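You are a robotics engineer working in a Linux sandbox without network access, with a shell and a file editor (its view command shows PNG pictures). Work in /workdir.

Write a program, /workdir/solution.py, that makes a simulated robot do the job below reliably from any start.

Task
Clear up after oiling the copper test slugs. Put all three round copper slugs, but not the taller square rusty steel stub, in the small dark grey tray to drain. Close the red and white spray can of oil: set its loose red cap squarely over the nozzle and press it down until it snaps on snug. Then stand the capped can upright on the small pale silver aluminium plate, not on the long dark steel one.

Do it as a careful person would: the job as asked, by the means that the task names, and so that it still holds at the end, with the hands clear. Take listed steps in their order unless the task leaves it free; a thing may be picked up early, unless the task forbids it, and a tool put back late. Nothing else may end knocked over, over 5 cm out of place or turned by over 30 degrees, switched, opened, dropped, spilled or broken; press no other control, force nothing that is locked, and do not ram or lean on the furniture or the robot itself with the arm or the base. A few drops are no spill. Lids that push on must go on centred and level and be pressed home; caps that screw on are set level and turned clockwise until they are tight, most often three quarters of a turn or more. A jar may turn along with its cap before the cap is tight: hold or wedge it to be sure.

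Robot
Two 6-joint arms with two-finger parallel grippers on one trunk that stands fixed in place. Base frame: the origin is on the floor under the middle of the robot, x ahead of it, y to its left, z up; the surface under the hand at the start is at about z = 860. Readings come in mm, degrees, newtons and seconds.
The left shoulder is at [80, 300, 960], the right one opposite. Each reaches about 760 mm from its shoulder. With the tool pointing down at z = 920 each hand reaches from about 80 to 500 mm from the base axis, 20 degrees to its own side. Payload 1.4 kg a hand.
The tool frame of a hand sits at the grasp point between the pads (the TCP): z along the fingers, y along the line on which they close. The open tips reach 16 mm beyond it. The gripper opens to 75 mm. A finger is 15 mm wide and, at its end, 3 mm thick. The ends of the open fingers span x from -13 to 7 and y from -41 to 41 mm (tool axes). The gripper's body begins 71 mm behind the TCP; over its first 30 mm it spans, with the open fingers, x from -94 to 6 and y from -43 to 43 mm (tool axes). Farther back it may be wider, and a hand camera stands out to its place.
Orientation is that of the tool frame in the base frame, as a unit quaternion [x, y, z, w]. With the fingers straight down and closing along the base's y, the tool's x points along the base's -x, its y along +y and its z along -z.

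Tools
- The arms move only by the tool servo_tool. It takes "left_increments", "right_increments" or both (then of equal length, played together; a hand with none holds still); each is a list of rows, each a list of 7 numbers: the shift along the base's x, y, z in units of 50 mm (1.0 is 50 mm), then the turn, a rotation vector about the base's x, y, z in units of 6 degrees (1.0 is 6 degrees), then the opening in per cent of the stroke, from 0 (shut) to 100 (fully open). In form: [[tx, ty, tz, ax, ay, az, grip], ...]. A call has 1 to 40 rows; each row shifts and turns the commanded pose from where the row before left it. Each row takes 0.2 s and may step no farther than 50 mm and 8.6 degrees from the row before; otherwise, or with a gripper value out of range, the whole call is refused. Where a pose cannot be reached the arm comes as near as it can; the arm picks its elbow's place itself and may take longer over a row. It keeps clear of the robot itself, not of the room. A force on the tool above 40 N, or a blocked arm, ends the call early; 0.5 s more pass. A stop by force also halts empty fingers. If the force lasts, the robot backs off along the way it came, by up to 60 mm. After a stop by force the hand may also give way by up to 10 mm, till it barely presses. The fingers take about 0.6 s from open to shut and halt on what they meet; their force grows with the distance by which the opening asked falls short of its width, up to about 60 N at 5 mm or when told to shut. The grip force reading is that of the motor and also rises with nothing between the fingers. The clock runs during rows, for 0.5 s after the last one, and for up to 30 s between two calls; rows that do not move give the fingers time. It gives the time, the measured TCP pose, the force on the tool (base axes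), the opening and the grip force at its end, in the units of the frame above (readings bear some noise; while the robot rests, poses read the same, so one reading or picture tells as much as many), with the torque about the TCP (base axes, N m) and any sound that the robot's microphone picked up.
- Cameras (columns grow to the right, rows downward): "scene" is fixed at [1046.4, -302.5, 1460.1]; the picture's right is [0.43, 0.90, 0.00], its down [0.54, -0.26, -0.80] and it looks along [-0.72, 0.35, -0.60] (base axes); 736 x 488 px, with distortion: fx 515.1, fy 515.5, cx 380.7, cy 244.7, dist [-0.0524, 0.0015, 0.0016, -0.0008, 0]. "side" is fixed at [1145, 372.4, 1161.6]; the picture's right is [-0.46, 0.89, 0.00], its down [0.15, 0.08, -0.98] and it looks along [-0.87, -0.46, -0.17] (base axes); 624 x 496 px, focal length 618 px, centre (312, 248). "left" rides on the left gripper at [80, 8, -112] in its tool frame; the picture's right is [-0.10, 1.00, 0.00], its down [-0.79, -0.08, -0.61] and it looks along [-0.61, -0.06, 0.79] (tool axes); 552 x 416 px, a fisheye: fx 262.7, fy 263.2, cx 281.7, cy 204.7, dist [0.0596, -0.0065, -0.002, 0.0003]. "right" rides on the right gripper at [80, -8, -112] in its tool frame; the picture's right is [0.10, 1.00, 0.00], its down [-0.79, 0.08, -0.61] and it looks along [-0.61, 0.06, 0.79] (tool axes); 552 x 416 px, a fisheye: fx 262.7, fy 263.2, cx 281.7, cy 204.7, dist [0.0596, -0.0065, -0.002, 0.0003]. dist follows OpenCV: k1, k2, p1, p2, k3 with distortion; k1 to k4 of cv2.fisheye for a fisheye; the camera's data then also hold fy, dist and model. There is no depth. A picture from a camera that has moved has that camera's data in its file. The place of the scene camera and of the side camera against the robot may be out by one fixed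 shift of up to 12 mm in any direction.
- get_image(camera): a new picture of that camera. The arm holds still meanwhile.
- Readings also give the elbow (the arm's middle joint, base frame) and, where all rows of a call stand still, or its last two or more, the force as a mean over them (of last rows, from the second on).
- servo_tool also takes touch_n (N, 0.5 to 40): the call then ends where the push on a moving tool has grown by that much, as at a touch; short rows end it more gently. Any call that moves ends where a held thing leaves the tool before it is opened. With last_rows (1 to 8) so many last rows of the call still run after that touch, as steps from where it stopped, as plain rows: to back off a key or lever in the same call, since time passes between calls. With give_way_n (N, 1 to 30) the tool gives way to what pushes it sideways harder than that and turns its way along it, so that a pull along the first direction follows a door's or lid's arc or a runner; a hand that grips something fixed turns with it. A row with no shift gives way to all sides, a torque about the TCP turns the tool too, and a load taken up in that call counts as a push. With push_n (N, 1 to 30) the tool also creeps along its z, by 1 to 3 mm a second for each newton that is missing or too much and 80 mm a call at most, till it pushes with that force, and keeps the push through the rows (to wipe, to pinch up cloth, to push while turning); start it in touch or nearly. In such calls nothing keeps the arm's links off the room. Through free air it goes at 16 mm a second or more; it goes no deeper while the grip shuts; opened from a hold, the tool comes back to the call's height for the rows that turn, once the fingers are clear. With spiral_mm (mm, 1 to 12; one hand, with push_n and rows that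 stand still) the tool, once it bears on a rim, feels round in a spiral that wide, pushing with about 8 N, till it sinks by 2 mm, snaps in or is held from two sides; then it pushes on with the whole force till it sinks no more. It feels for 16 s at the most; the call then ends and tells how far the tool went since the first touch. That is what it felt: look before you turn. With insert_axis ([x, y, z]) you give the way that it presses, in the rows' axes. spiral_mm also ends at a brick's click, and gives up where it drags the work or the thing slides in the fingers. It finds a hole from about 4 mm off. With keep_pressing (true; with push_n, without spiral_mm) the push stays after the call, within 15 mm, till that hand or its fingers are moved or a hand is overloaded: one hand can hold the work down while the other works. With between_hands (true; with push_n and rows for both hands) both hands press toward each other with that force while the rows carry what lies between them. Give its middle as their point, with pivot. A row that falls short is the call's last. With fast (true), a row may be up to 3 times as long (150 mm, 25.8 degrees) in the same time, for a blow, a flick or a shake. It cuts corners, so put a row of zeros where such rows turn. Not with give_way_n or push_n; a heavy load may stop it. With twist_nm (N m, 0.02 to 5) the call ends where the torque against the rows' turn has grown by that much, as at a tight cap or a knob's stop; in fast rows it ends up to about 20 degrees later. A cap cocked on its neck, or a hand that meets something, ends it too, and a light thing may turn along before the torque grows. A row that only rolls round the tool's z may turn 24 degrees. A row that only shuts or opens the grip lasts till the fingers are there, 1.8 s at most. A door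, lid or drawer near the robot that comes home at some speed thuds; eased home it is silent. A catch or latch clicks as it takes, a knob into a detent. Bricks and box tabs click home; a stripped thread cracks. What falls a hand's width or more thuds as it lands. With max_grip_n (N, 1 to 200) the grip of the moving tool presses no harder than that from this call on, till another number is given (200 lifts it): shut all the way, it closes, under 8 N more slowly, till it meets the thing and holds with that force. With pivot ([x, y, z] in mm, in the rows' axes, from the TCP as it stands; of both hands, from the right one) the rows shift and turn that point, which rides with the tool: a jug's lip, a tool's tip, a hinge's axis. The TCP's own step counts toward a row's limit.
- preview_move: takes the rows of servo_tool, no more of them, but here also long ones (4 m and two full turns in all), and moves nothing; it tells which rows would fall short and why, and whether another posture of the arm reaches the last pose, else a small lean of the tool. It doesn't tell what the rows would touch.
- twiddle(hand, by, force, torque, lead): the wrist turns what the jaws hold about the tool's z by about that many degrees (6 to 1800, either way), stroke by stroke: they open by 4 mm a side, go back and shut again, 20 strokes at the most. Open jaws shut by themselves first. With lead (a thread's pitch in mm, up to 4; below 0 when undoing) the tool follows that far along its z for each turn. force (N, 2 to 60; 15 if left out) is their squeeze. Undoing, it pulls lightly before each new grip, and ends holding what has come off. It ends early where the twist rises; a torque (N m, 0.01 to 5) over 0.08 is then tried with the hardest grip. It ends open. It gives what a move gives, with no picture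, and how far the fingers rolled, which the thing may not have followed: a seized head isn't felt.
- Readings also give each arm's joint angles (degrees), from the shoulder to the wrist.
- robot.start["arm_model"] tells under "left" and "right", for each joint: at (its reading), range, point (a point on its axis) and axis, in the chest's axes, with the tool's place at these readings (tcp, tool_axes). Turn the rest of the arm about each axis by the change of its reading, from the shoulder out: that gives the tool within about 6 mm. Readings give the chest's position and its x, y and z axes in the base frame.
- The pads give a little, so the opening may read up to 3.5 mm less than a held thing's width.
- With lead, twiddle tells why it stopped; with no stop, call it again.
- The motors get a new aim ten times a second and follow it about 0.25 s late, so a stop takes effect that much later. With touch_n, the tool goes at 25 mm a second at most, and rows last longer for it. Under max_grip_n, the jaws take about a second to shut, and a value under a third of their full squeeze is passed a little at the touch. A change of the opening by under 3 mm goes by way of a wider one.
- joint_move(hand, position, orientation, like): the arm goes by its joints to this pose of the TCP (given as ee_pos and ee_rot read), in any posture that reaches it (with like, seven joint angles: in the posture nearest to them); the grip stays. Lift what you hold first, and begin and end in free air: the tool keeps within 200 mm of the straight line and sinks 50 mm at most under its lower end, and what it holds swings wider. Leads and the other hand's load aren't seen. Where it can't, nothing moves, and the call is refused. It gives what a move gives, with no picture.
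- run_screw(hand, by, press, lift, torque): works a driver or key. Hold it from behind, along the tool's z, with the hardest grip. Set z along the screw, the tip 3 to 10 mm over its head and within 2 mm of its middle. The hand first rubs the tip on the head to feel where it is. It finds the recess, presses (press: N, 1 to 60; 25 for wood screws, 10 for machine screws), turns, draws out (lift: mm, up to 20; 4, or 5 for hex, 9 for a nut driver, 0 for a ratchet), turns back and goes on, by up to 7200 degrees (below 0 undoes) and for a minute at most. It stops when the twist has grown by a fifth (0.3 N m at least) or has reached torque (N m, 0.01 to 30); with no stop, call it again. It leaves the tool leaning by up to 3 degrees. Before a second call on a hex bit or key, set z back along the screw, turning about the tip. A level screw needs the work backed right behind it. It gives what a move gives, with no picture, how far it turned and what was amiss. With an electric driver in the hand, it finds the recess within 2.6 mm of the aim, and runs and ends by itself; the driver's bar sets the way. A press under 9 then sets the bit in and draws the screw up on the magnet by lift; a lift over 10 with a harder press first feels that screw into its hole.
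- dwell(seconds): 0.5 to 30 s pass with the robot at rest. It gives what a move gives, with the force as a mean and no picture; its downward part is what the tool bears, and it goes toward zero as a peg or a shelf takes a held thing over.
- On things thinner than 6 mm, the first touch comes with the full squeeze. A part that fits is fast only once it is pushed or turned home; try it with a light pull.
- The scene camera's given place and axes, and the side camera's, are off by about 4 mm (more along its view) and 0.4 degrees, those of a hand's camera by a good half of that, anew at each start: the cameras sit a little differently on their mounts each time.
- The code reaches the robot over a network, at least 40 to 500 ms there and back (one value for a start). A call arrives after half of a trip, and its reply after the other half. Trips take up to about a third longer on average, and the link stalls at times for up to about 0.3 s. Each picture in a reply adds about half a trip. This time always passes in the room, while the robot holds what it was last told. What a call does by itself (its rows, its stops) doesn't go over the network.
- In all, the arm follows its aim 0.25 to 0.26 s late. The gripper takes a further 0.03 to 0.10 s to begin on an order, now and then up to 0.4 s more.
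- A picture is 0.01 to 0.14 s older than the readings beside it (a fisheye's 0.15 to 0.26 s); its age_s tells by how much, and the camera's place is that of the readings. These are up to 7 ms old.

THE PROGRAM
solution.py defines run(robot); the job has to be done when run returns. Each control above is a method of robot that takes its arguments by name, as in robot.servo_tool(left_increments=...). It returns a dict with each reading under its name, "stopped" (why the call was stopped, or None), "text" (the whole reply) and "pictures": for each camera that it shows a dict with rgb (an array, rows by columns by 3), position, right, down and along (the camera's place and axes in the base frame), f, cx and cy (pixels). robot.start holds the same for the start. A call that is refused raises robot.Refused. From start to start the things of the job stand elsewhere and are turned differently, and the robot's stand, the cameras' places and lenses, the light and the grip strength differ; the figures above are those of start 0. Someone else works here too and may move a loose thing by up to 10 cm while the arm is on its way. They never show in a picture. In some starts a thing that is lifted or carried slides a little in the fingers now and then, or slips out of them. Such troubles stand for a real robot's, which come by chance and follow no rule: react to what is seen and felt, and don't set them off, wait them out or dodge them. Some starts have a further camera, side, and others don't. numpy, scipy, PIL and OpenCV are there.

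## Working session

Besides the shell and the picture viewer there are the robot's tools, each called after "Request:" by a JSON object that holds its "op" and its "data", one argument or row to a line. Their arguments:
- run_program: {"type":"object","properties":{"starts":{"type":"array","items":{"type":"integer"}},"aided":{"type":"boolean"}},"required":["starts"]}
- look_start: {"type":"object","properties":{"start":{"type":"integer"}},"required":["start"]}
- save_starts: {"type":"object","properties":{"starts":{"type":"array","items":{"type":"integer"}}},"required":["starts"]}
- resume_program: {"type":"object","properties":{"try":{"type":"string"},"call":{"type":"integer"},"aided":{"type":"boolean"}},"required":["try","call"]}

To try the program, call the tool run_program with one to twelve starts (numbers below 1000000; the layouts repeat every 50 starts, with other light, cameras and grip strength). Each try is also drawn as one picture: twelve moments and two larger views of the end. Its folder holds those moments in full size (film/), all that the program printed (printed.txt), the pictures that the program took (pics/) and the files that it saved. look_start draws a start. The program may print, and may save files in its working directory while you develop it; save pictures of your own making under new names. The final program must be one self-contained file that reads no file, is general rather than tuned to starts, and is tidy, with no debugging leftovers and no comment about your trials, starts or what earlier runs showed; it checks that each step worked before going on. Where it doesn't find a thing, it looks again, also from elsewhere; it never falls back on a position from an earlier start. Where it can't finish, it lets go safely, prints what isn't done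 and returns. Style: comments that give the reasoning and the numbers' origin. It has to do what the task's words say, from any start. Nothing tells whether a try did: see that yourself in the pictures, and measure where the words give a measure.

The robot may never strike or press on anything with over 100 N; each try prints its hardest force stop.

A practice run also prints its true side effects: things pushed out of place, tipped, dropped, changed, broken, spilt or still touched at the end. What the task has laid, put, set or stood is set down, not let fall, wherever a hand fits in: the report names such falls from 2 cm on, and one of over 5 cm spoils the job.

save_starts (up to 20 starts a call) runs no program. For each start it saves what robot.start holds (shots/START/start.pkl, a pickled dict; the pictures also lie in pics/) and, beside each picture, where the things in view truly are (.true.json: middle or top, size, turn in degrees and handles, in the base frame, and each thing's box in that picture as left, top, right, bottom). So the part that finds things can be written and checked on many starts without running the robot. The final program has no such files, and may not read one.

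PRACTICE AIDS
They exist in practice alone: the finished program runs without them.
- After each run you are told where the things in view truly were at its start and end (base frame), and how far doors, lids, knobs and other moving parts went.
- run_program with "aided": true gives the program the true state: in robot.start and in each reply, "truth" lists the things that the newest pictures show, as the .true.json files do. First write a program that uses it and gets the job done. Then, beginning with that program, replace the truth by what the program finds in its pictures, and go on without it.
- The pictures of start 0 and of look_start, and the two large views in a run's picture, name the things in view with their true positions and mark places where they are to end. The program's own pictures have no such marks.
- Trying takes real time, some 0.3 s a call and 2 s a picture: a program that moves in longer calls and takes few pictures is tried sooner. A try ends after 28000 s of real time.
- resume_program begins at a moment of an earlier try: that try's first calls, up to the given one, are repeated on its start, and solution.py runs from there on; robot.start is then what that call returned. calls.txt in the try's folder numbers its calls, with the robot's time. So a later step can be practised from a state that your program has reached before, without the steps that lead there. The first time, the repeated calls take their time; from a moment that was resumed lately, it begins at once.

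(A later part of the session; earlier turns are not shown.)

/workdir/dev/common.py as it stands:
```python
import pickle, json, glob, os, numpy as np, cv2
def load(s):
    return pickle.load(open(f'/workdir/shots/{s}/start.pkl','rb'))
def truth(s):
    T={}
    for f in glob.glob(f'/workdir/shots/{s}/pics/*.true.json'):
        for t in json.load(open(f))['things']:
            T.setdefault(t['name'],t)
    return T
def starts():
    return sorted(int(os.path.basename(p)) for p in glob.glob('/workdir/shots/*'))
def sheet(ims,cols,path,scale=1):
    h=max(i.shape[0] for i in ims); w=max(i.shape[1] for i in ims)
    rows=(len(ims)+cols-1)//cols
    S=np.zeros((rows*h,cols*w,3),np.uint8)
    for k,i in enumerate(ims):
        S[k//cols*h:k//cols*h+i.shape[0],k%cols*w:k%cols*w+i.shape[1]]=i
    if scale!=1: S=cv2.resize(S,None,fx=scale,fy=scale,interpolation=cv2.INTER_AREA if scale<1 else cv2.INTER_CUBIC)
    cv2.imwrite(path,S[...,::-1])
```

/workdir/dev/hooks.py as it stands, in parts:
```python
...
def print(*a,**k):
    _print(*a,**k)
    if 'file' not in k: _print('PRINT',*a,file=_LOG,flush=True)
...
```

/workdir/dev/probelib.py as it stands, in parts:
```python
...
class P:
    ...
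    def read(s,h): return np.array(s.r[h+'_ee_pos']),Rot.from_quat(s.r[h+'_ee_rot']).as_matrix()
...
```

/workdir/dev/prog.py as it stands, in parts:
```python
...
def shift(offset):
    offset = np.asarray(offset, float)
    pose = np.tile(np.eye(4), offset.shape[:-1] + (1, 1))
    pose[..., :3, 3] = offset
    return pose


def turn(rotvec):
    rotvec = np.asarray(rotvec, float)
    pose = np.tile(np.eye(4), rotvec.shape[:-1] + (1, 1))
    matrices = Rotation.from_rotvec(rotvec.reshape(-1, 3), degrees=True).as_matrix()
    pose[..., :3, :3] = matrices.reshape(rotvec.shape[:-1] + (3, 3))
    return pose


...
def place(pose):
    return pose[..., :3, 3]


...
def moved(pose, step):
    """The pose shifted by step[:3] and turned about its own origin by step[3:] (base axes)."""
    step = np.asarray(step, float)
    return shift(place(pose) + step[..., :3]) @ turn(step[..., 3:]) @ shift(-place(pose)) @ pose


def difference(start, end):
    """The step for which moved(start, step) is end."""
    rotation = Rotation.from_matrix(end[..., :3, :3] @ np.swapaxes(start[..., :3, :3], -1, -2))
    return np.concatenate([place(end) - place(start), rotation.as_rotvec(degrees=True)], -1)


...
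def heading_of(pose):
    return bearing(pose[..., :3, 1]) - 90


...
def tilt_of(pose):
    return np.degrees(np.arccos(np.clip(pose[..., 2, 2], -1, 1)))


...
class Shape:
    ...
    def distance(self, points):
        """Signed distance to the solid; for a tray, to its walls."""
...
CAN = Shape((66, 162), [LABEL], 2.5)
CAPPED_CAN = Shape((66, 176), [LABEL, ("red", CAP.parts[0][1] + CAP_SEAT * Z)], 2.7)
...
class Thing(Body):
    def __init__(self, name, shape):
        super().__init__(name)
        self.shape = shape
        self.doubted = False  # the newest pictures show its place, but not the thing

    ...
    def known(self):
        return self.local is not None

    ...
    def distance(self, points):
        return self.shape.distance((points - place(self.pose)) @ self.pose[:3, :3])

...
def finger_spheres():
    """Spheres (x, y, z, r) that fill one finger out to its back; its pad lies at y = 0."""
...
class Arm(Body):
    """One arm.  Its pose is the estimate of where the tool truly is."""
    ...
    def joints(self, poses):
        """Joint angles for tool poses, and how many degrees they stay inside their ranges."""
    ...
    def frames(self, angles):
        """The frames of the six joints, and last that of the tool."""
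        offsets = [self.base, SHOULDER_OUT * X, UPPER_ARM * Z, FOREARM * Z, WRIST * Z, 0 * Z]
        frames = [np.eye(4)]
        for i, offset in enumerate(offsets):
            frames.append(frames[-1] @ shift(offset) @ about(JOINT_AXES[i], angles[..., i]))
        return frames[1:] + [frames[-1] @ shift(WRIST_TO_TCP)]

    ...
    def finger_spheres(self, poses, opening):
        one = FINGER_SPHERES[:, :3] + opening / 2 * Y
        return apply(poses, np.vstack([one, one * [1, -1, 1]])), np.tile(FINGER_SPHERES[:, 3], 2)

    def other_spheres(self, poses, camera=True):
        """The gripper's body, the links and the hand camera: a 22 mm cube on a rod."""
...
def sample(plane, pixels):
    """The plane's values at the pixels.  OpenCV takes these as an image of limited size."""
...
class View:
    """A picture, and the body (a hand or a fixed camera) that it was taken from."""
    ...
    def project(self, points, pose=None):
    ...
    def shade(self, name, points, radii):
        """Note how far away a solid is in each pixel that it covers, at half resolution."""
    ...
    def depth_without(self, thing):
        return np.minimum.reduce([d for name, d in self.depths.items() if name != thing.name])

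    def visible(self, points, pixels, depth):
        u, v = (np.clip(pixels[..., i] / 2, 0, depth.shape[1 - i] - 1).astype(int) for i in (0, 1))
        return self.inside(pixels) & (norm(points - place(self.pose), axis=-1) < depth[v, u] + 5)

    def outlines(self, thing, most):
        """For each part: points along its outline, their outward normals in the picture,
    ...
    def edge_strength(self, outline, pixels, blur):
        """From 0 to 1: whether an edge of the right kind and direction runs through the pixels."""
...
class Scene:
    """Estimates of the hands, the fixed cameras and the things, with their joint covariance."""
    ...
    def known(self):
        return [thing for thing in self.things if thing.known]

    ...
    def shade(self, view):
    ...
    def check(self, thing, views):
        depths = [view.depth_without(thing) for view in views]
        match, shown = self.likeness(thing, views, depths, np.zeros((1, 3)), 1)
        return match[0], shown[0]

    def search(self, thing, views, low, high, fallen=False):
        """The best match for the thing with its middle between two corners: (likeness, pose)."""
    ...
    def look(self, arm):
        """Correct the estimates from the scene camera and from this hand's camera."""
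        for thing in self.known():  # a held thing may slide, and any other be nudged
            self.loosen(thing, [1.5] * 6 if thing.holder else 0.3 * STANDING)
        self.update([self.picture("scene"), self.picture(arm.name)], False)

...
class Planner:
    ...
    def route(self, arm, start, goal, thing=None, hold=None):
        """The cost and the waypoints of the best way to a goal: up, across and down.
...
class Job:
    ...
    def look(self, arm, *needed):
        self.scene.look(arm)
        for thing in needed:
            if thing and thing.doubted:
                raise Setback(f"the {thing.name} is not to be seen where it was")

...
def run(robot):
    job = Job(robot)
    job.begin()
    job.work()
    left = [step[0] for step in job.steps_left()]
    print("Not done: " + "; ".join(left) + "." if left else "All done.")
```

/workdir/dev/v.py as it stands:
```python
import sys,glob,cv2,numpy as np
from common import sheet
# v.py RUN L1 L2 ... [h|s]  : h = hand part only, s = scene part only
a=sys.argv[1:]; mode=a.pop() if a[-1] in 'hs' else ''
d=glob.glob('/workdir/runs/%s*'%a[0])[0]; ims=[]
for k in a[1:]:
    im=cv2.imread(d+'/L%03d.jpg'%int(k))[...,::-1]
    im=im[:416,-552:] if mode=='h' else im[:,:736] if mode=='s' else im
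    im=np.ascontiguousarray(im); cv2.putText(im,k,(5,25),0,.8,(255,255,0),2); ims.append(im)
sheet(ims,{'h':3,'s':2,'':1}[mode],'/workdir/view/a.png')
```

View /workdir/view/a.png

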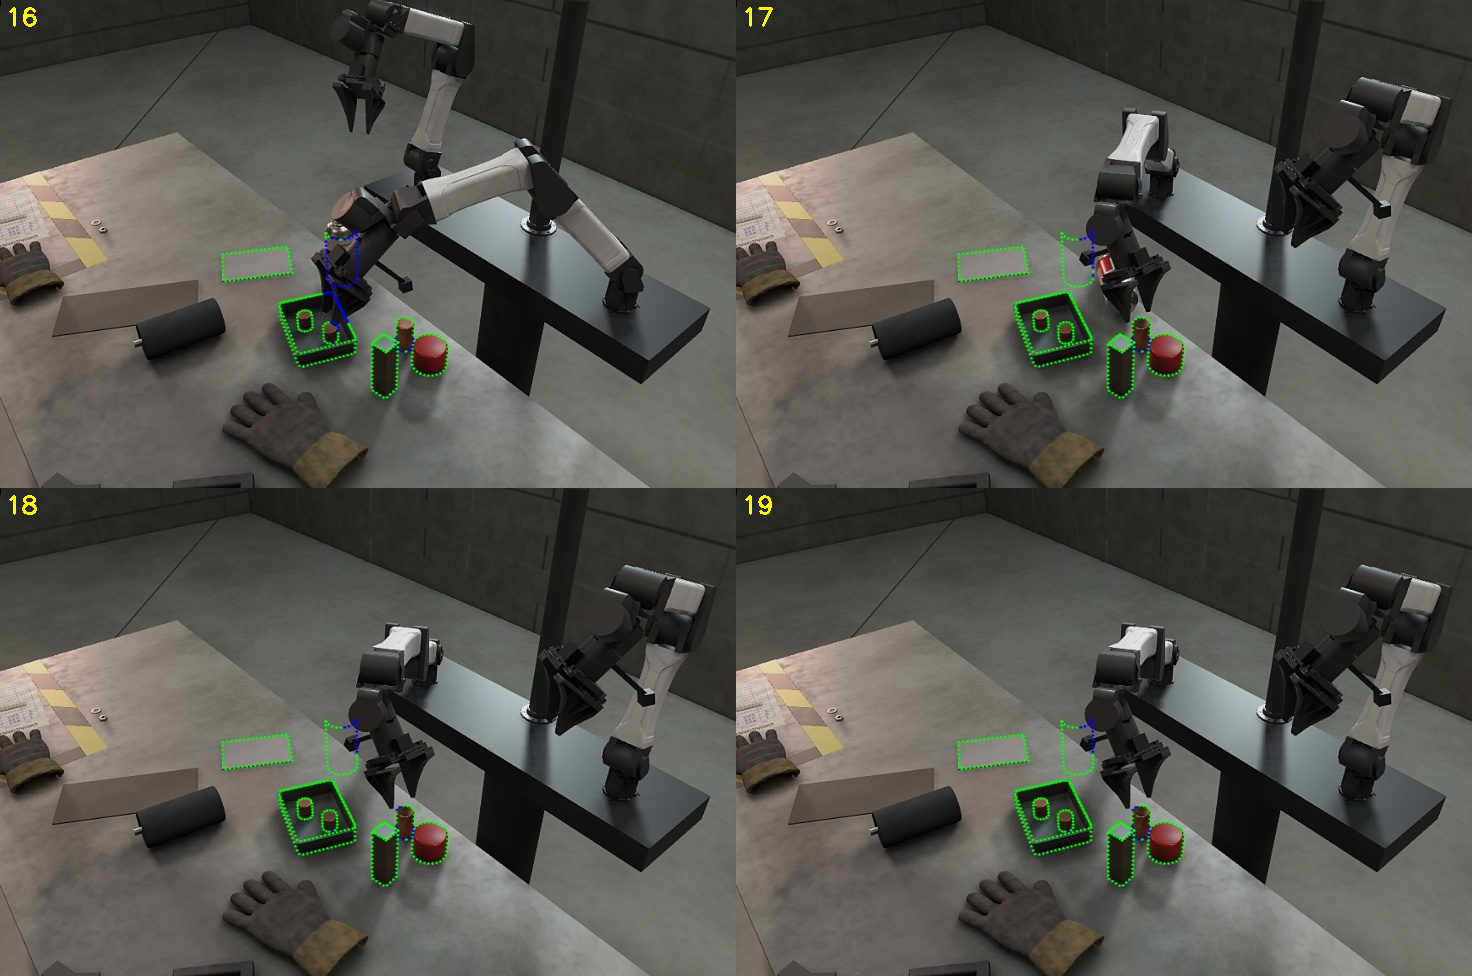

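```bash
cd /workdir/dev; export OMP_NUM_THREADS=1 OPENBLAS_NUM_THREADS=1; cat > t_r5.py <<'E'
import pickle,numpy as np
from prog import *
np.set_printoptions(precision=1,suppress=True,linewidth=200)
st,C=pickle.load(open('../runs/011_start5/calls.pkl','rb'))
for i in (80,81,84,85,86,87,90,91):
    k,a,g=C[i]
    print(i+1,k,len(a.get('right_increments',a.get('left_increments',[]))),g['right_ee_pos'],g['right_joint angles'],g['right_force'],g['right_elbow'])
print(C[81][2]['text'][:900])
print(C[86][2]['text'][:500])
class R: start=st
arm=Arm(R,'right')
def rd(g): return shift(g['right_ee_pos'])@turn(Rotation.from_quat(g['right_ee_rot']).as_rotvec(degrees=True))
p=rd(C[80][2]); can=Thing('can',CAN); can.pose=shift([463,-132,860])
for r in C[81][1]['right_increments']:
    p=moved(p,np.r_[np.array(r[:3])*50,np.array(r[3:6])*6]); t=moved(p,[-3.6,-11.8,-12,-4.6,-1,2.5])
    o,ro=arm.other_spheres(t); f,rf=arm.finger_spheres(t,48); d=can.distance(o)-ro
    print(place(p),'head %.0f lean %.0f'%(heading_of(p),180-tilt_of(p)),arm.joints(p)[0],'gap %.0f (sphere %d) fingers %.0f'%(d.min(),d.argmin(),(can.distance(f)-rf).min()))
E
python t_r5.py
```

```text
81 servo 5 [303.9, -263.9, 1137.1] [-3.7, -20.1, 0.0, 89.6, 74.6, 66.4, -22.0] [-1.0, 1.4, -1.3] [-12.9, -296.3, 1207.5]
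82 servo 17 [482.1, 78.8, 931.9] [35.5, 52.5, 0.0, 44.7, 53.8, 58.0, -41.9] [0.9, 0.6, 0.7] [246.5, -166.2, 1123.2]
85 servo 6 [490.1, 89.4, 963.4] [35.8, 62.0, 0.0, 19.9, 67.2, 57.7, -40.5] [-5.7, -3.9, -2.0] [264.9, -154.3, 1084.4]
86 servo 2 [487.7, 88.3, 956.9] [35.8, 64.0, 0.0, 16.9, 69.5, 57.7, -40.4] [-3.9, -2.8, 1.1] [266.9, -149.3, 1074.3]
87 servo 2 [488.6, 88.6, 947.4] [35.8, 66.4, 0.0, 14.2, 70.7, 57.7, -40.4] [1.0, 1.1, -1.2] [273.2, -146.0, 1068.1]
88 servo 2 [488.4, 88.4, 945.7] [35.8, 66.4, 0.0, 14.6, 70.6, 57.7, -40.4] [0.6, 0.2, -1.3] [273.2, -146.0, 1068.1]
91 servo 2 [488.4, 88.4, 945.7] [35.8, 66.3, 0.0, 14.6, 70.6, 57.7, -40.4] [1.2, 1.0, -1.4] [271.6, -148.4, 1067.7]
92 servo 2 [488.3, 88.4, 945.8] [35.8, 66.3, 0.0, 14.6, 70.6, 57.7, -40.4] [1.2, 0.8, -1.5] [271.6, -148.4, 1067.7]
clock: 150.5
left_ee_pos: [316.1, 281.0, 1130.4]
left_ee_rot: [0.228, 0.912, -0.102, 0.325]
left_force: [0.4, -1.2, -1.6]
left_torque: [0.02, -0.02, 0.04]
left_opening: 37.8
left_finger_force: 0.1
left_joint angles: [-6.2, -16.9, 0.0, 88.2, 75.3, 67.0, -27.3]
left_elbow: [1.2, 293.9, 1211.8]
right_ee_pos: [482.1, 78.8, 931.9]
right_ee_rot: [-0.635, 0.684, 0.253, 0.256]
right_force: [0.9, 0.6, 0.7]
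right_torque: [0.03, -0.14, 0.01]
right_opening: 48.2
right_finger_force: 0.0
right_joint angles: [35.5, 52.5, 0.0, 44.7, 53.8, 58.0, -41.9]
right_elbow: [246.5, -166.2, 1123.2]
right joints allow a turn about the tool's z of: [160.0, -70.0]
chest position: [0.0, -0.0, 960.1]
chest axes: [[1.0, 0.0, -0.0001], [0.0, 1.0, 0.0], [0.0001, 0.0, 1.0]]
clock: 154.4
left_ee_pos: [316.2, 281.1, 1130.6]
left_ee_rot: [0.228, 0.912, -0.101, 0.326]
left_force: [0.8, -1.7, -1.9]
left_torque: [0.03, -0.06, 0.07]
left_opening: 37.8
left_finger_force: 0.1
left_joint angles: [-6.2, -16.9, 0.0, 88.1, 75.3, 67.0, -27.3]
left_elbow: [1.2, 293.9, 1211.8]
right_ee_pos: [488.6, 88.6, 947.4]
right_ee_rot: [-0.628, 0.69, 0.26, 0.249]
right_force: [1.0, 1.1, -1.2]
right_torque: [-0.06, 0.05, 0.05]
right_opening: 48.2
right_finger_force: 0.1
right_joint angles: [3
[ 308.  -256.9 1130.5] head 29 lean 42 [ -1.9 -20.1  77.7  86.3 -23.4 -21.6] gap 255 (sphere 3) fingers 182
[ 319.3 -237.7 1116.6] head 33 lean 42 [  2.6 -19.   80.8  81.8 -23.  -21. ] gap 232 (sphere 6) fingers 159
[ 336.4 -208.6 1102.7] head 39 lean 42 [  8.4 -15.6  82.1  76.9 -22.9 -21.1] gap 201 (sphere 5) fingers 124
[ 357.7 -172.1 1085.3] head 46 lean 42 [ 14.1  -9.9  82.   71.6 -23.8 -22.6] gap 159 (sphere 8) fingers 79
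[ 369.9 -151.4 1075.4] head 50 lean 42 [ 16.8  -6.   81.1  69.1 -24.5 -23.9] gap 135 (sphere 12) fingers 55
[ 382.  -130.7 1065.5] head 54 lean 43 [ 19.1  -1.8  79.4  67.2 -25.5 -25.5] gap 110 (sphere 12) fingers 33
[ 395.2 -108.9 1055.2] head 59 lean 43 [ 21.3   3.1  76.7  65.7 -26.7 -27.6] gap 87 (sphere 12) fingers 15
[ 408.4  -87.1 1044.9] head 63 lean 43 [ 23.2   8.4  73.   65.  -28.  -29.9] gap 68 (sphere 12) fingers 7
[ 421.7  -65.3 1034.6] head 67 lean 43 [ 24.9  14.1  68.4  65.1 -29.3 -32.4] gap 55 (sphere 12) fingers 8
[ 435.   -43.6 1024.3] head 72 lean 43 [ 26.4  20.2  62.5  66.1 -30.7 -35.2] gap 45 (sphere 12) fingers 15
[ 447.6  -23.1 1014.5] head 76 lean 43 [ 27.7  26.5  55.5  68.1 -32.  -38.1] gap 20 (sphere 27) fingers 26
[ 460.2   -2.6 1004.8] head 80 lean 43 [ 28.9  33.6  46.8  71.4 -33.3 -41.1] gap -2 (sphere 27) fingers 41
[478.9  32.4 984.7] head 86 lean 43 [ 30.9  47.2  28.   78.7 -35.  -45.4] gap -21 (sphere 27) fingers 72
[479.8  55.1 956.2] head 86 lean 43 [ 33.1  49.4  31.   72.3 -34.  -43.1] gap -9 (sphere 27) fingers 94
[480.3  70.2 937.3] head 86 lean 43 [ 34.5  51.5  31.6  68.7 -33.4 -41.6] gap 5 (sphere 27) fingers 109
[480.5  75.7 930.5] head 86 lean 43 [ 35.   52.4  31.6  67.6 -33.1 -41.1] gap 10 (sphere 27) fingers 114
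[480.5  75.7 930.5] head 86 lean 43 [ 35.   52.4  31.6  67.6 -33.1 -41.1] gap 10 (sphere 27) fingers 114
```

```bash
cd /workdir/dev; export OMP_NUM_THREADS=1 OPENBLAS_NUM_THREADS=1; sed -n 1,36p ../runs/011_start5/log.txt | cut -c1-170; cat replay.py
```

```text
  L1 c8 t10 can:0.68 cap:0.79>>7 tal:0.63>>7 fir:0.80>>7 sec:0.65>>7 tra:0.60 stu:0.61 pla:0.66 48.3s
  L2 c8 t10 can:0.68 cap:0.79 tal:0.63 fir:0.80 sec:0.65 tra:0.60 stu:0.61[1,3,0] pla:0.66[0,-3,0] 0.7s
next_move first small slug left score 31 lean 45 head -46 relay None 2.2s
set_opening left 43 -> 43.3 force 0 0.0s
  L3 c12 t46 can:0.62 cap:0.65 tal:0.74 fir:0.80>>53 sec:0.46 tra:0.57 stu:0.70[1,3,0] pla:0.60[0,-3,0] 0.5s
      at [481.  -24.5 918.3] lag [-2.   2.5  1.4  0.3  0.3  0.2] err [-2.9 -5.2 -4.   1.6 -1.4 -0.9] 
PRINT Setback: the first small slug has been moved.
next_move first small slug right score 31 lean 45 head 28 relay None 2.5s
set_opening right 43 -> 42.9 force 0 0.0s
  L4 c17 t60 can:0.70 cap:0.72 tal:0.65 fir:0.81 sec:0.55 tra:0.56 stu:0.69[1,3,0] pla:0.63[1,-3,0] 0.4s
      at [495.2   6.7 929.9] lag [ 0.2  0.3  8.4  0.7 -0.4  0.1] err [ -0.9 -15.4 -13.3  -4.4  -0.9   1.7] 
  L5 c21 t63 can:0.70 cap:0.72 tal:0.65 fir:0.79 sec:0.47 tra:0.56 stu:0.68[1,3,0] pla:0.63[0,-4,0] 0.4s
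      at [491.2  11.5 930.4] lag [ 0.1  0.5  5.4 -0.  -0.5  0. ] err [  0.8 -14.8 -12.4  -5.   -0.5   1.9] 
  L6 c25 t66 can:0.67 cap:0.72 tal:0.65 fir:0.78 sec:0.70 tra:0.55 stu:0.70[1,3,0] pla:0.63[0,-3,0] 0.4s
      at [488.5  10.1 923. ] lag [-0.6 -0.2 -1.1 -0.5  0.2 -0.1] err [  0.5 -15.3 -12.3  -5.2  -0.3   1.9] 
  L7 c31 t72 can:0.74 cap:0.71 tal:0.58 fir:0.74 sec:0.64 tra:0.41 stu:0.73[1,3,0] pla:0.63[0,-4,0] 2.4s
      at [501.   19.9 885.9] lag [-0.1 -0.   2.1 -0.3  0.1 -0.1] err [ -1.2 -13.2 -12.6  -5.1   0.7   2. ] 
set_opening right 0 -> 28.3 force 54 0.0s
  L8 c36 t79 can:0.73 cap:0.71[-1,3,0] tal:0.67 fir*:0.77 sec:0.43 tra:0.53 stu:0.69[1,3,0] pla:0.62[0,-3,0] 0.4s
      at [502.   20.2 900.8] lag [ 1.1 -0.5 -6.7 -0.9  0.9 -0.1] err [ -1.6 -12.6 -13.7  -5.1   0.    2.1] held [8.9 0.1 5.3] tilt 1.8
  L9 c39 t83 can:0.44 cap:0.61 tal:0.74 fir*:0.71[1,1,2] sec:0.64 tra:0.63 stu:0.66[1,2,0] pla:0.68[0,-4,0] 0.4s
      at [610.7 -55.4 959.6] lag [-0.2  2.4 12.2  0.2 -0.3  0.6] err [-0.3 -8.2 -9.1 -4.7  2.4  2.2] held [9.  0.  4.7] tilt 2.5
set_opening right 38 -> 38.0 force 0 0.0s
  L10 c49 t97 can:0.23 cap:0.62 tal:0.73 fir:0.75[4,1,-1] sec:0.64 tra:0.52 stu:0.67[1,3,0] pla:0.66[0,-4,0] 0.4s
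      at [603.8 -60.6 924.8] lag [ 2.1 -2.  -4.  -0.4  1.1  0.4] err [ -1.3 -13.4  -9.3  -4.7   2.3   2.1] 
next_move second small slug left score 27 lean 45 head -45 relay None 1.0s
set_opening left 43 -> 43.3 force 0 0.0s
  L11 c54 t109 can:0.72 cap:0.73 tal:0.73 fir:0.73[4,0,-1] sec:0.56 tra:0.52 stu:0.65[1,3,0] pla:0.56[0,-4,0] 0.4s
      at [411.6 -49.3 919.8] lag [-1.9  2.5  0.8  0.2  0.3 -0. ] err [-5.9 -5.7 -4.3  1.6 -1.4 -0.8] 
  L12 c57 t111 can:0.73 cap:0.73 tal:0.75 fir:0.76[3,0,-1] sec:0.57 tra:0.52 stu:0.64[1,3,0] pla:0.59[0,-4,0] 0.4s
      at [411.9 -53.8 925.3] lag [-0.3 -0.3  1.6  0.3  0.2 -0.2] err [-5.7 -5.8 -4.6  1.6 -1.4 -0.6] 
  L13 c61 t114 can:0.65 cap:0.73 tal:0.74 fir:0.63[3,0,-1] sec:0.55 tra:0.51 stu:0.65[1,3,0] pla:0.60[0,-4,0] 0.4s
      at [421.5 -62.9 891.7] lag [ 0.2 -0.4  5.9 -0.2 -0.3 -0. ] err [-6.9 -4.3 -2.8  2.1 -3.4 -0.7] 
set_opening left 0 -> 28.0 force 54 0.0s
  L14 c66 t119 can:0.58 cap:0.73 tal:0.73 fir:0.72[3,0,-1] sec*:0.47[-4,-1,0] tra:0.50 stu:0.64[1,3,0] pla:0.60[0,-4,0] 2.8s
      at [420.  -62.6 907.7] lag [-0.8  0.5  0.3  0.7  0.7 -0. ] err [-7.5 -4.8 -6.2  1.4 -1.7 -0.7] held [10.4 -0.4 10.4] tilt 1.1
"""Replays a recorded try's replies into the current dev build (until the calls differ in kind)."""
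import sys,os,pickle,runpy,glob
d=glob.glob('/workdir/runs/%s*'%sys.argv[1])[0]; start,calls=pickle.load(open(d+'/calls.pkl','rb'))
os.makedirs('/tmp/rp',exist_ok=True); os.chdir('/tmp/rp')
class R:
    class Refused(Exception): pass
    def __init__(s): s.start=start; s.i=0
    def nxt(s,kind):
        if s.i>=len(calls) or calls[s.i][0]!=kind: print('diverged at',s.i); sys.exit()
        s.i+=1; return calls[s.i-1][2]
    def get_image(s,camera): return s.nxt('image')
    def servo_tool(s,**k): return s.nxt('servo')
runpy.run_path('/workdir/solution.py')['run'](R())
```

```bash
cd /workdir/dev; export OMP_NUM_THREADS=1 OPENBLAS_NUM_THREADS=1; cat > t_rp.py <<'E'
import sys,os,pickle,glob,numpy as np
import prog; from prog import *
np.set_printoptions(precision=1,suppress=True,linewidth=200)
d=glob.glob('/workdir/runs/%s*'%sys.argv[1])[0]; start,calls=pickle.load(open(d+'/calls.pkl','rb'))
class R:
    class Refused(Exception): pass
    def __init__(s): s.start=start; s.i=0
    def nxt(s,kind):
        if s.i>=min(len(calls),int(sys.argv[2])) or calls[s.i][0]!=kind: print('diverged at',s.i); sys.exit()
        s.i+=1; return calls[s.i-1][2]
    def get_image(s,camera): return s.nxt('image')
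    def servo_tool(s,**k): return s.nxt('servo')
r=R()
u=Scene.update
def up(sc,views,e):
    u(sc,views,e); print('look c',r.i,*[(a.name,difference(a.reading,a.pose),np.sqrt(np.diag(sc.covariance)[sc.slot[a.name]])) for a in sc.arms[1:]])
Scene.update=up
t=Job.travel
def tr(j,arm,goal):
    c,w,g=j.planner.route(arm,arm.target,goal,arm.held,arm.held and arm.held.local)
    print('travel',arm.name,'cost %.0f'%c,[place(p) for p in w],'min gap %.0f'%g.min(),g[[0,-1]]); t(j,arm,goal)
Job.travel=tr
run(r)
E
python t_rp.py 011_start5 85 2>&1 | cut -c1-250
```

```text
look c 8 ('right', array([ -5.4, -11.9,  -9.4,  -2.9,   1.2,   1.5]), array([3.4, 3.3, 1.6, 0.2, 0.2, 0.3]))
look c 8 ('right', array([ -6.7, -13. ,  -8.8,  -2.9,   1.2,   1.6]), array([3.1, 3.1, 1.1, 0.1, 0.2, 0.2]))
travel left cost 0 [array([ 301.5,  271.6, 1123.4]), array([ 389.1,  124.5, 1023.7]), array([476.6, -22.7, 924. ]), array([476.6, -22.7, 924. ])] min gap 19 [24.3 18.8]
look c 12 ('right', array([ -7.3, -13.3,  -8.7,  -2.9,   1.1,   1.6]), array([3. , 3. , 1.1, 0.1, 0.2, 0.2]))
Setback: the first small slug has been moved.
travel left cost 10 [array([482.9, -27. , 936.8]), array([ 396.5,  124. , 1028.4]), array([ 310.,  275., 1120.]), array([ 310.,  275., 1120.])] min gap 20 [20.2 20.8]
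travel right cost 70 [array([ 302.7, -288.2, 1111.2]), array([ 395.8, -139. , 1087.6]), array([ 488.9,   10.2, 1064. ]), array([488.9,  10.2, 924. ])] min gap 19 [24.3 18.7]
look c 17 ('right', array([ -0.9, -15.4, -13.3,  -4.4,  -0.9,   1.7]), array([2.6, 2.6, 0.3, 0.1, 0.2, 0.3]))
look c 21 ('right', array([  0.8, -14.8, -12.4,  -5. ,  -0.5,   1.9]), array([2.6, 2.6, 0.3, 0.1, 0.1, 0.2]))
look c 25 ('right', array([  0.5, -15.3, -12.3,  -5.2,  -0.3,   1.9]), array([2.6, 2.6, 0.2, 0.1, 0.1, 0.2]))
look c 31 ('right', array([ -1.2, -13.2, -12.6,  -5.1,   0.7,   2. ]), array([2.5, 2.6, 0.1, 0.1, 0.1, 0.3]))
look c 36 ('right', array([ -1.6, -12.6, -13.7,  -5.1,   0. ,   2.1]), array([2.5, 2.6, 0.2, 0.1, 0.1, 0.2]))
travel right cost 75 [array([479.6,   9.5, 927.6]), array([541.1, -24.7, 935.2]), array([602.5, -58.9, 942.9]), array([602.5, -58.9, 942.9])] min gap 15 [34.7 20.7]
look c 39 ('right', array([-0.3, -8.2, -9.1, -4.7,  2.4,  2.2]), array([2.6, 2.5, 0.5, 0.1, 0.3, 0.3]))
look c 49 ('right', array([ -1.3, -13.4,  -9.3,  -4.7,   2.3,   2.1]), array([2. , 1.9, 0.3, 0.1, 0.2, 0.3]))
travel right cost 202 [array([ 538.1,  -51.3, 1008.8]), array([ 340.7,  -50.7, 1064.4]), array([ 310., -275., 1120.]), array([ 310., -275., 1120.])] min gap 18 [17.7 21.5]
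travel left cost 0 [array([ 306.7,  271.6, 1124.8]), array([ 359.5,  109. , 1024.4]), array([412.2, -53.6, 924. ]), array([412.2, -53.6, 924. ])] min gap 19 [20.8 18.8]
look c 54 ('right', array([15. , -6.3, 19.6, -4.7,  2.3,  2. ]), array([2. , 1.9, 0.3, 0.1, 0.2, 0.3]))
look c 57 ('right', array([15. , -6.3, 19.6, -4.7,  2.3,  2. ]), array([2. , 1.9, 0.3, 0.1, 0.2, 0.3]))
look c 61 ('right', array([15. , -6.3, 19.6, -4.7,  2.3,  2. ]), array([2. , 1.9, 0.3, 0.1, 0.2, 0.3]))
look c 66 ('right', array([15.1, -6.4, 19.6, -4.7,  2.3,  2. ]), array([2. , 1.9, 0.3, 0.1, 0.2, 0.3]))
travel left cost 60 [array([420.8, -63.1, 927.4]), array([505.1, -31.4, 937.6]), array([589.3,   0.4, 947.7]), array([589.3,   0.4, 947.7])] min gap 16 [34.  26.6]
look c 69 ('right', array([15.1, -6.3, 19.5, -4.7,  2.2,  2.1]), array([2. , 1.9, 0.3, 0.1, 0.2, 0.2]))
look c 79 ('right', array([16.3, -6.2, 19.6, -4.7,  2.2,  2.1]), array([1.7, 1.6, 0.3, 0.1, 0.2, 0.2]))
travel left cost 0 [array([586.9,   3.4, 935.4]), array([ 448.5,  139.2, 1027.7]), array([ 310.,  275., 1120.]), array([ 310.,  275., 1120.])] min gap 21 [25.3 21.3]
travel right cost 2389 [array([ 319.6, -269.7, 1149.1]), array([ 405.4, -115.6, 1080. ]), array([ 491.2,   38.6, 1011. ]), array([493. ,  86.5, 951. ])] min gap 14 [21.5 19.2]
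look c 84 ('right', array([ -3.6, -11.8, -12.1,  -4.6,  -1. ,   2.5]), array([1.7, 1.8, 0.5, 0.2, 0.2, 0.3]))
diverged at 85
```

```bash
cd /workdir/dev; export OMP_NUM_THREADS=1 OPENBLAS_NUM_THREADS=1; cat > t_err.py <<'E'
import sys,re,pickle,glob,numpy as np
from prog import *
from scipy.optimize import least_squares
np.set_printoptions(precision=1,suppress=True,linewidth=200)
def rd(g,n): return shift(g[n+'_ee_pos'])@turn(Rotation.from_quat(g[n+'_ee_rot']).as_rotvec(degrees=True))
out=[]
for d in sorted(glob.glob('/workdir/runs/01[01]_start*')):
    st,C=pickle.load(open(d+'/calls.pkl','rb')); L=open(d+'/log.txt').read().split('\n')
    class R: start=st
    data={'left':[],'right':[]}
    for a,b in zip(L,L[1:]):
        m=re.match(r'  L\d+ c(\d+)',a)
        if m and b.startswith('      at'):
            c=int(m[1]); n=C[c-1][1]; e=np.array(re.search(r'err \[(.*?)\]',b)[1].split(),float)
            held=re.search(r'(\w+)\??\*',a)
            data[n].append((rd(C[c-1][2],n),e,held[1] if held else ''))
    for n in data:
        if len(data[n])>5: out.append((d[-10:],n,Arm(R,n).mount,data[n][:45]))
pickle.dump(out,open('errs.pkl','wb'))
E
python t_err.py; cat > t_err2.py <<'E'
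import pickle,numpy as np
from prog import *
from scipy.optimize import least_squares
np.set_printoptions(precision=1,suppress=True,linewidth=200)
st=pickle.load(open('../shots/0/start.pkl','rb'))
class R: start=st
for name,n,mount,D in pickle.load(open('errs.pkl','rb')):
    arm=Arm(R,n); P=np.array([d[0] for d in D]); T=moved(P,np.array([d[1] for d in D])); W=np.array([1,1,1,4,4,4.])
    q=arm.joints(P)[0]; F=arm.frames(q)[-1]
    def tool(x): return P@moved(np.eye(4),x)
    def joint(x): return P@inv(F)@arm.frames(q+x)[-1]
    def both(x): return P@inv(F)@arm.frames(q+x[:6])[-1]@moved(np.eye(4),x[6:])
    s=''
    for f,k in ((tool,6),(joint,6),(both,12)):
        r=least_squares(lambda x:np.r_[(difference(f(x),T)*W).ravel(),0.5*x],np.zeros(k)); e=difference(f(r.x),T)
        s+=' | %s %.1f/%.1f mm %.1f deg'%(f.__name__,np.sqrt((e[:,:3]**2).sum(1).mean()),norm(e[:,:3],axis=1).max(),np.sqrt((e[:,3:]**2).sum(1).mean()))
        if f is joint: s+=str(r.x)
    print(name,n,len(D),s)
E
python t_err2.py
```

```text
Traceback (most recent call last):
  File "/workdir/dev/t_err.py", line 16, in <module>
    data[n].append((rd(C[c-1][2],n),e,held[1] if held else ''))
                    ~~^^^^^^^^^^^^^
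  File "/workdir/dev/t_err.py", line 5, in rd
    def rd(g,n): return shift(g[n+'_ee_pos'])@turn(Rotation.from_quat(g[n+'_ee_rot']).as_rotvec(degrees=True))
                              ~^^^^^^^^^^^^^
KeyError: 'left_ee_pos'
Traceback (most recent call last):
  File "/workdir/dev/t_err2.py", line 7, in <module>
    for name,n,mount,D in pickle.load(open('errs.pkl','rb')):
                                      ~~~~^^^^^^^^^^^^^^^^^
FileNotFoundError: [Errno 2] No such file or directory: 'errs.pkl'
```

```bash
cd /workdir/dev; export OMP_NUM_THREADS=1 OPENBLAS_NUM_THREADS=1; sed -i "s/data\[n\].append((rd(C\[c-1\]\[2\],n)/data[n].append((rd([g for k,_,g in C[:c] if k=='servo' and n+'_increments' in _][-1],n)/" t_err.py; python t_err.py && python t_err2.py
```

```text
010_start0 left 35  | tool 5.7/20.3 mm 1.1 deg | joint 4.3/14.8 mm 1.0 deg[-0.   1.2 -0.9  3.  -0.6  0. ] | both 4.0/11.3 mm 1.0 deg
010_start2 left 6  | tool 2.3/3.1 mm 0.4 deg | joint 6.0/8.9 mm 0.5 deg[ 1.5  2.5 -3.   4.3  1.1 -0.4] | both 1.4/1.8 mm 0.3 deg
010_start2 right 26  | tool 2.9/5.6 mm 0.7 deg | joint 3.5/4.9 mm 0.6 deg[-0.1 -1.1  2.  -1.9 -0.3 -0.2] | both 2.1/3.4 mm 0.6 deg
011_start1 left 12  | tool 4.2/5.4 mm 0.4 deg | joint 4.7/6.1 mm 0.7 deg[-2.1 -2.6  4.  -3.  -2.4 -0.4] | both 3.5/5.2 mm 0.4 deg
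011_start1 right 45  | tool 5.7/13.8 mm 0.9 deg | joint 4.4/11.4 mm 0.8 deg[-2.1 -0.1  0.7  2.2 -3.  -1.6] | both 3.5/10.3 mm 0.5 deg
011_start3 left 14  | tool 2.6/5.7 mm 0.4 deg | joint 3.2/6.5 mm 0.4 deg[ 1.1 -0.4  1.7  1.6  3.1  0.1] | both 1.7/3.0 mm 0.4 deg
011_start3 right 29  | tool 4.0/12.1 mm 1.1 deg | joint 3.0/6.0 mm 0.6 deg[-0.5  1.2 -0.5  3.2 -0.6  0.4] | both 2.5/5.1 mm 0.6 deg
011_start5 left 7  | tool 2.1/3.2 mm 0.8 deg | joint 2.2/3.2 mm 0.9 deg[-1.6  0.2  0.7 -0.9 -2.2  1. ] | both 1.8/2.6 mm 0.7 deg
011_start5 right 24  | tool 8.6/13.4 mm 1.7 deg | joint 5.3/9.7 mm 1.0 deg[-0.   0.9 -0.1  2.5  2.1 -4.1] | both 4.7/9.6 mm 0.8 deg
011_start6 left 31  | tool 5.5/11.1 mm 1.3 deg | joint 4.0/7.9 mm 0.7 deg[ 1.6  1.8 -2.5  4.4 -0.5 -0.2] | both 3.3/6.1 mm 0.6 deg
011_start6 right 6  | tool 1.1/1.8 mm 0.4 deg | joint 1.3/2.1 mm 0.4 deg[ 0.6  0.4  0.   0.2 -1.1 -1.7] | both 0.9/1.3 mm 0.4 deg
011_start7 left 34  | tool 3.0/5.3 mm 0.8 deg | joint 3.1/4.6 mm 0.6 deg[-0.7 -0.1  0.5  2.6 -1.7  0.4] | both 2.4/3.5 mm 0.6 deg
011_start8 left 25  | tool 2.7/3.7 mm 0.4 deg | joint 3.8/6.5 mm 0.4 deg[-0.9 -1.3  1.7 -0.4  0.1 -0.8] | both 2.4/3.7 mm 0.4 deg
011_start8 right 16  | tool 3.0/5.0 mm 0.4 deg | joint 3.7/6.2 mm 0.5 deg[-0.1 -1.7  2.1 -0.6  2.6 -1.3] | both 2.5/4.5 mm 0.4 deg
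```

```bash
cd /workdir/dev; export OMP_NUM_THREADS=1 OPENBLAS_NUM_THREADS=1; cat > t_dump.py <<'E'
"""Replays a try with the prog.py it ran with and pickles (scene, views) after each look."""
import sys,os,pickle,glob,numpy as np
import prog; from prog import *
d=glob.glob('/workdir/runs/%s*'%sys.argv[1])[0]; start,calls=pickle.load(open(d+'/calls.pkl','rb'))
class R:
    class Refused(Exception): pass
    def __init__(s): s.start=start; s.i=0
    def nxt(s,kind):
        if s.i>=min(len(calls),int(sys.argv[2])) or calls[s.i][0]!=kind: print('diverged at',s.i); pickle.dump(OUT,open('/tmp/dump_%s.pkl'%sys.argv[1],'wb')); sys.exit()
        s.i+=1; return calls[s.i-1][2]
    def get_image(s,camera): return s.nxt('image')
    def servo_tool(s,**k): return s.nxt('servo')
r=R(); OUT=[]
u=Scene.update
def up(sc,views,e):
    u(sc,views,e)
    OUT.append(dict(c=r.i,things={t.name:(t.pose,t.shape is CAPPED_CAN,t.holder and t.holder.name) for t in sc.known()},arms={a.name:(a.pose,a.reading,a.opening,a.mount) for a in sc.arms},views=[(v.body.name,v.body.pose,v.mount) for v in views]))
Scene.update=up
run(r); pickle.dump(OUT,open('/tmp/dump_%s.pkl'%sys.argv[1],'wb'))
E
(python t_dump.py 011_start1 240 | tail -1) & (python t_dump.py 011_start7 999 | tail -1); wait; (python t_dump.py 011_start6 999 | tail -1) & (python t_dump.py 011_start8 999 | tail -1); wait; (python t_dump.py 011_start3 999 | tail -1) & (python t_dump.py 011_start5 80 | tail -1); wait; ls -la /tmp/dump*
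```

```text
All done.
diverged at 240
All done.
All done.
diverged at 80
All done.
-rw-r--r-- 1 agent agent 113078 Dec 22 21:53 /tmp/dump_011_start1.pkl
-rw-r--r-- 1 agent agent 108359 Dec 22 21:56 /tmp/dump_011_start3.pkl
-rw-r--r-- 1 agent agent  36492 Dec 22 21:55 /tmp/dump_011_start5.pkl
-rw-r--r-- 1 agent agent  90128 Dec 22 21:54 /tmp/dump_011_start6.pkl
-rw-r--r-- 1 agent agent  83338 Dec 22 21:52 /tmp/dump_011_start7.pkl
-rw-r--r-- 1 agent agent  98805 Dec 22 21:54 /tmp/dump_011_start8.pkl
```

```bash
cd /workdir/dev; export OMP_NUM_THREADS=1 OPENBLAS_NUM_THREADS=1; cat > bench.py <<'E'
import pickle,glob,numpy as np
from prog import *
np.set_printoptions(precision=2,suppress=True,linewidth=200)
def looks(run):
    d=glob.glob('/workdir/runs/%s*'%run)[0]; start,calls=pickle.load(open(d+'/calls.pkl','rb'))
    class R: pass
    R.start=start; sc=Scene(R); allthings=list(sc.things)
    for k,o in enumerate(pickle.load(open('/tmp/dump_%s.pkl'%run,'rb'))):
        for a in sc.arms:
            a.pose,a.reading,op,a.mount=o['arms'][a.name]; a.reply={a.name+'_opening':op}; a.held=None
        sc.things=[t for t in allthings if t.name in o['things']]
        for t in sc.things:
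            p,c,h=o['things'][t.name]; t.holder=next((a for a in sc.arms if a.name==h),None); t.pose=p
            if t is sc.can: t.shape=CAPPED_CAN if c else CAN
        pics={c[1]:c[2]['pictures'][c[1]] for c in calls[:o['c']] if c[0]=='image'}; views=[]
        for n,p,m in o['views']:
            b=sc.cameras.get(n) or next(a for a in sc.arms if a.name==n); b.pose=p
            views.append(View(pics[n],b,m)); sc.shade(views[-1])
        yield k+1,sc,views
def parts(v,t,blur):
    depth=v.depth_without(t); s=[]
    for o in v.outlines(t,40):
        px=v.project(o.points); sh=v.visible(o.points,px,depth)
        s.append('%s e%.2f(%.1f)'%(o.look,(v.edge_strength(o,px,blur)*sh).sum()/(sh.sum()+1e-6),sh.mean()))
        for look,m in o.marks:
            if len(m):
                px=v.project(m); seen=v.visible(m,px,depth); s.append('%s c%.2f'%(look,((sample(v.colours[look],px)*seen).sum()+.8)/(seen.sum()+1)))
    return ' '.join(s)
E
cat > t_low.py <<'E'
from bench import *
import sys,collections
S=collections.defaultdict(list)
for run in ['011_start%d'%i for i in (1,3,5,6,7,8)]:
    last={}
    for k,sc,views in looks(run):
        for t in sc.things:
            m,sh=sc.check(t,views)
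            if sh>=0.5:
                S[t.name].append(m)
                if m<float(sys.argv[1]) and k-last.get(t,-9)>6:
                    last[t]=k; print(run,k,t.name,'%.2f'%m,' | '.join(parts(v,t,1+(v.body in sc.arms)) for v in views[:2]))
for n,v in S.items(): print(n,len(v),np.percentile(v,[0,2,10,50]))
E
python t_low.py 0.36 | cut -c1-220
```

```text
011_start1 7 tray 0.36 tray e0.55(1.0) tray c0.94 tray e0.46(1.0) tray c0.97 | tray e0.05(0.7) tray c0.88 tray e0.51(0.7) tray c0.97
011_start1 18 tray 0.29 tray e0.59(1.0) tray c0.73 tray e0.45(1.0) tray c0.97 | tray e0.16(0.6) tray c0.49 tray e0.62(0.5) tray c0.93
011_start1 28 tray 0.35 tray e0.68(1.0) tray c0.73 tray e0.54(1.0) tray c0.91 | tray e0.54(0.6) tray c0.54 tray e0.59(0.5) tray c0.98
011_start1 48 can 0.35 label e0.84(0.7) red c0.79 label c0.95 red e0.75(0.8) red c0.86 | label e0.75(0.8) red c0.90 label c0.78 red e0.25(0.8) red c0.60
011_start3 6 second small slug 0.21 copper e0.80(0.3) copper c0.86 | copper e0.54(1.0) copper c0.11
011_start6 3 tray 0.36 tray e0.57(1.0) tray c0.99 tray e0.45(1.0) tray c0.99 | tray e0.07(0.4) tray c0.42 tray e0.32(0.4) tray c0.69
011_start6 10 tray 0.36 tray e0.60(1.0) tray c0.86 tray e0.42(1.0) tray c0.99 | tray e0.16(0.6) tray c0.84 tray e0.46(0.3) tray c0.98
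011_start6 19 tray 0.35 tray e0.66(1.0) tray c0.79 tray e0.44(1.0) tray c0.99 | tray e0.42(0.6) tray c0.61 tray e0.58(0.7) tray c0.84
011_start6 26 tray 0.32 tray e0.62(0.9) tray c0.71 tray e0.40(0.8) tray c0.98 | tray e0.45(0.6) tray c0.49 tray e0.77(0.6) tray c0.99
011_start6 34 tray 0.33 tray e0.63(0.9) tray c0.71 tray e0.41(0.9) tray c0.97 | tray e0.14(0.3) tray c0.93 tray e0.58(0.3) tray c0.84
011_start7 18 tray 0.35 tray e0.64(0.9) tray c0.78 tray e0.61(0.9) tray c0.99 | tray e0.36(0.4) tray c0.52 tray e0.15(0.3) tray c0.49
can 225 [0.17 0.39 0.53 0.67]
cap 188 [0.5  0.62 0.7  0.78]
tall slug 234 [0.46 0.56 0.63 0.74]
first small slug 238 [0.45 0.52 0.65 0.76]
second small slug 236 [0.15 0.51 0.65 0.76]
tray 240 [0.29 0.32 0.36 0.47]
stub 240 [0.38 0.41 0.46 0.56]
plate 240 [0.39 0.49 0.58 0.68]
```

```bash
cd /workdir/dev; export OMP_NUM_THREADS=1 OPENBLAS_NUM_THREADS=1; sed -n 3,16p ../runs/011_start3/log.txt | cut -c1-170; python v.py 011_start3 5 6 7 h
```

```text
next_move first small slug right score 29 lean 50 head 39 relay None 2.7s
set_opening right 43 -> 42.9 force 0 0.0s
  L3 c12 t47 can:0.60 cap:0.84 tal:0.73 fir:0.70 sec:0.76 tra:0.55 stu:0.51 pla:0.71[0,-3,0] 0.4s
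      at [465.5  11.6 925.9] lag [-0.2  0.2  7.   0.5 -0.7 -0. ] err [ -4.4  -6.4 -16.3  -1.8   3.2  -0.2] 
  L4 c16 t51 can:0.60 cap:0.84 tal:0.73 fir:0.70 sec:0.76 tra:0.56 stu:0.46 pla:0.71[0,-3,0] 0.8s
      at [459.8  16.5 924.6] lag [ 0.4 -0.2  0.8 -0.4  0.1 -0.1] err [ -3.9  -7.8 -16.5  -2.    3.3  -0.4] 
  L5 c19 t53 can:0.62 cap:0.85 tal:0.73 fir:0.70 sec:0.76 tra:0.56 stu:0.45 pla:0.71[0,-4,0] 0.8s
      at [458.8  18.6 924.7] lag [-0.3 -0.7  0.7 -0.7  0.2 -0.4] err [ -3.3  -7.3 -16.5  -2.    3.3  -0.2] 
  L6 c22 t56 can:0.72 cap:0.78 tal:0.60 fir:0.53 sec?:0.22 tra:0.61 stu:0.38 pla:0.71[0,-3,0] 0.8s
      at [468.   26.9 890.9] lag [-0.5  0.1  5.4 -0.1 -0.2 -0.1] err [ -5.3  -8.6 -15.1  -2.4   2.2  -0.9] 
  L7 c26 t59 can:0.71 cap:0.68 tal:0.62 fir:0.49 sec?:0.15 tra:0.46 stu:0.38 pla:0.71[0,-3,0] 0.8s
      at [469.3  31.2 884.3] lag [-0.5  0.6  3.  -0.1 -0.6 -0.2] err [ -6.2  -6.3 -17.8  -2.4   2.4  -0.7] 
set_opening right 0 -> 28.1 force 52 0.0s
  L8 c31 t65 can:0.71 cap:0.83 tal:0.67 fir*:0.60[-2,0,-3]>>6 sec:0.73 tra:0.45 stu:0.45 pla:0.71[0,-3,0] 3.1s
```

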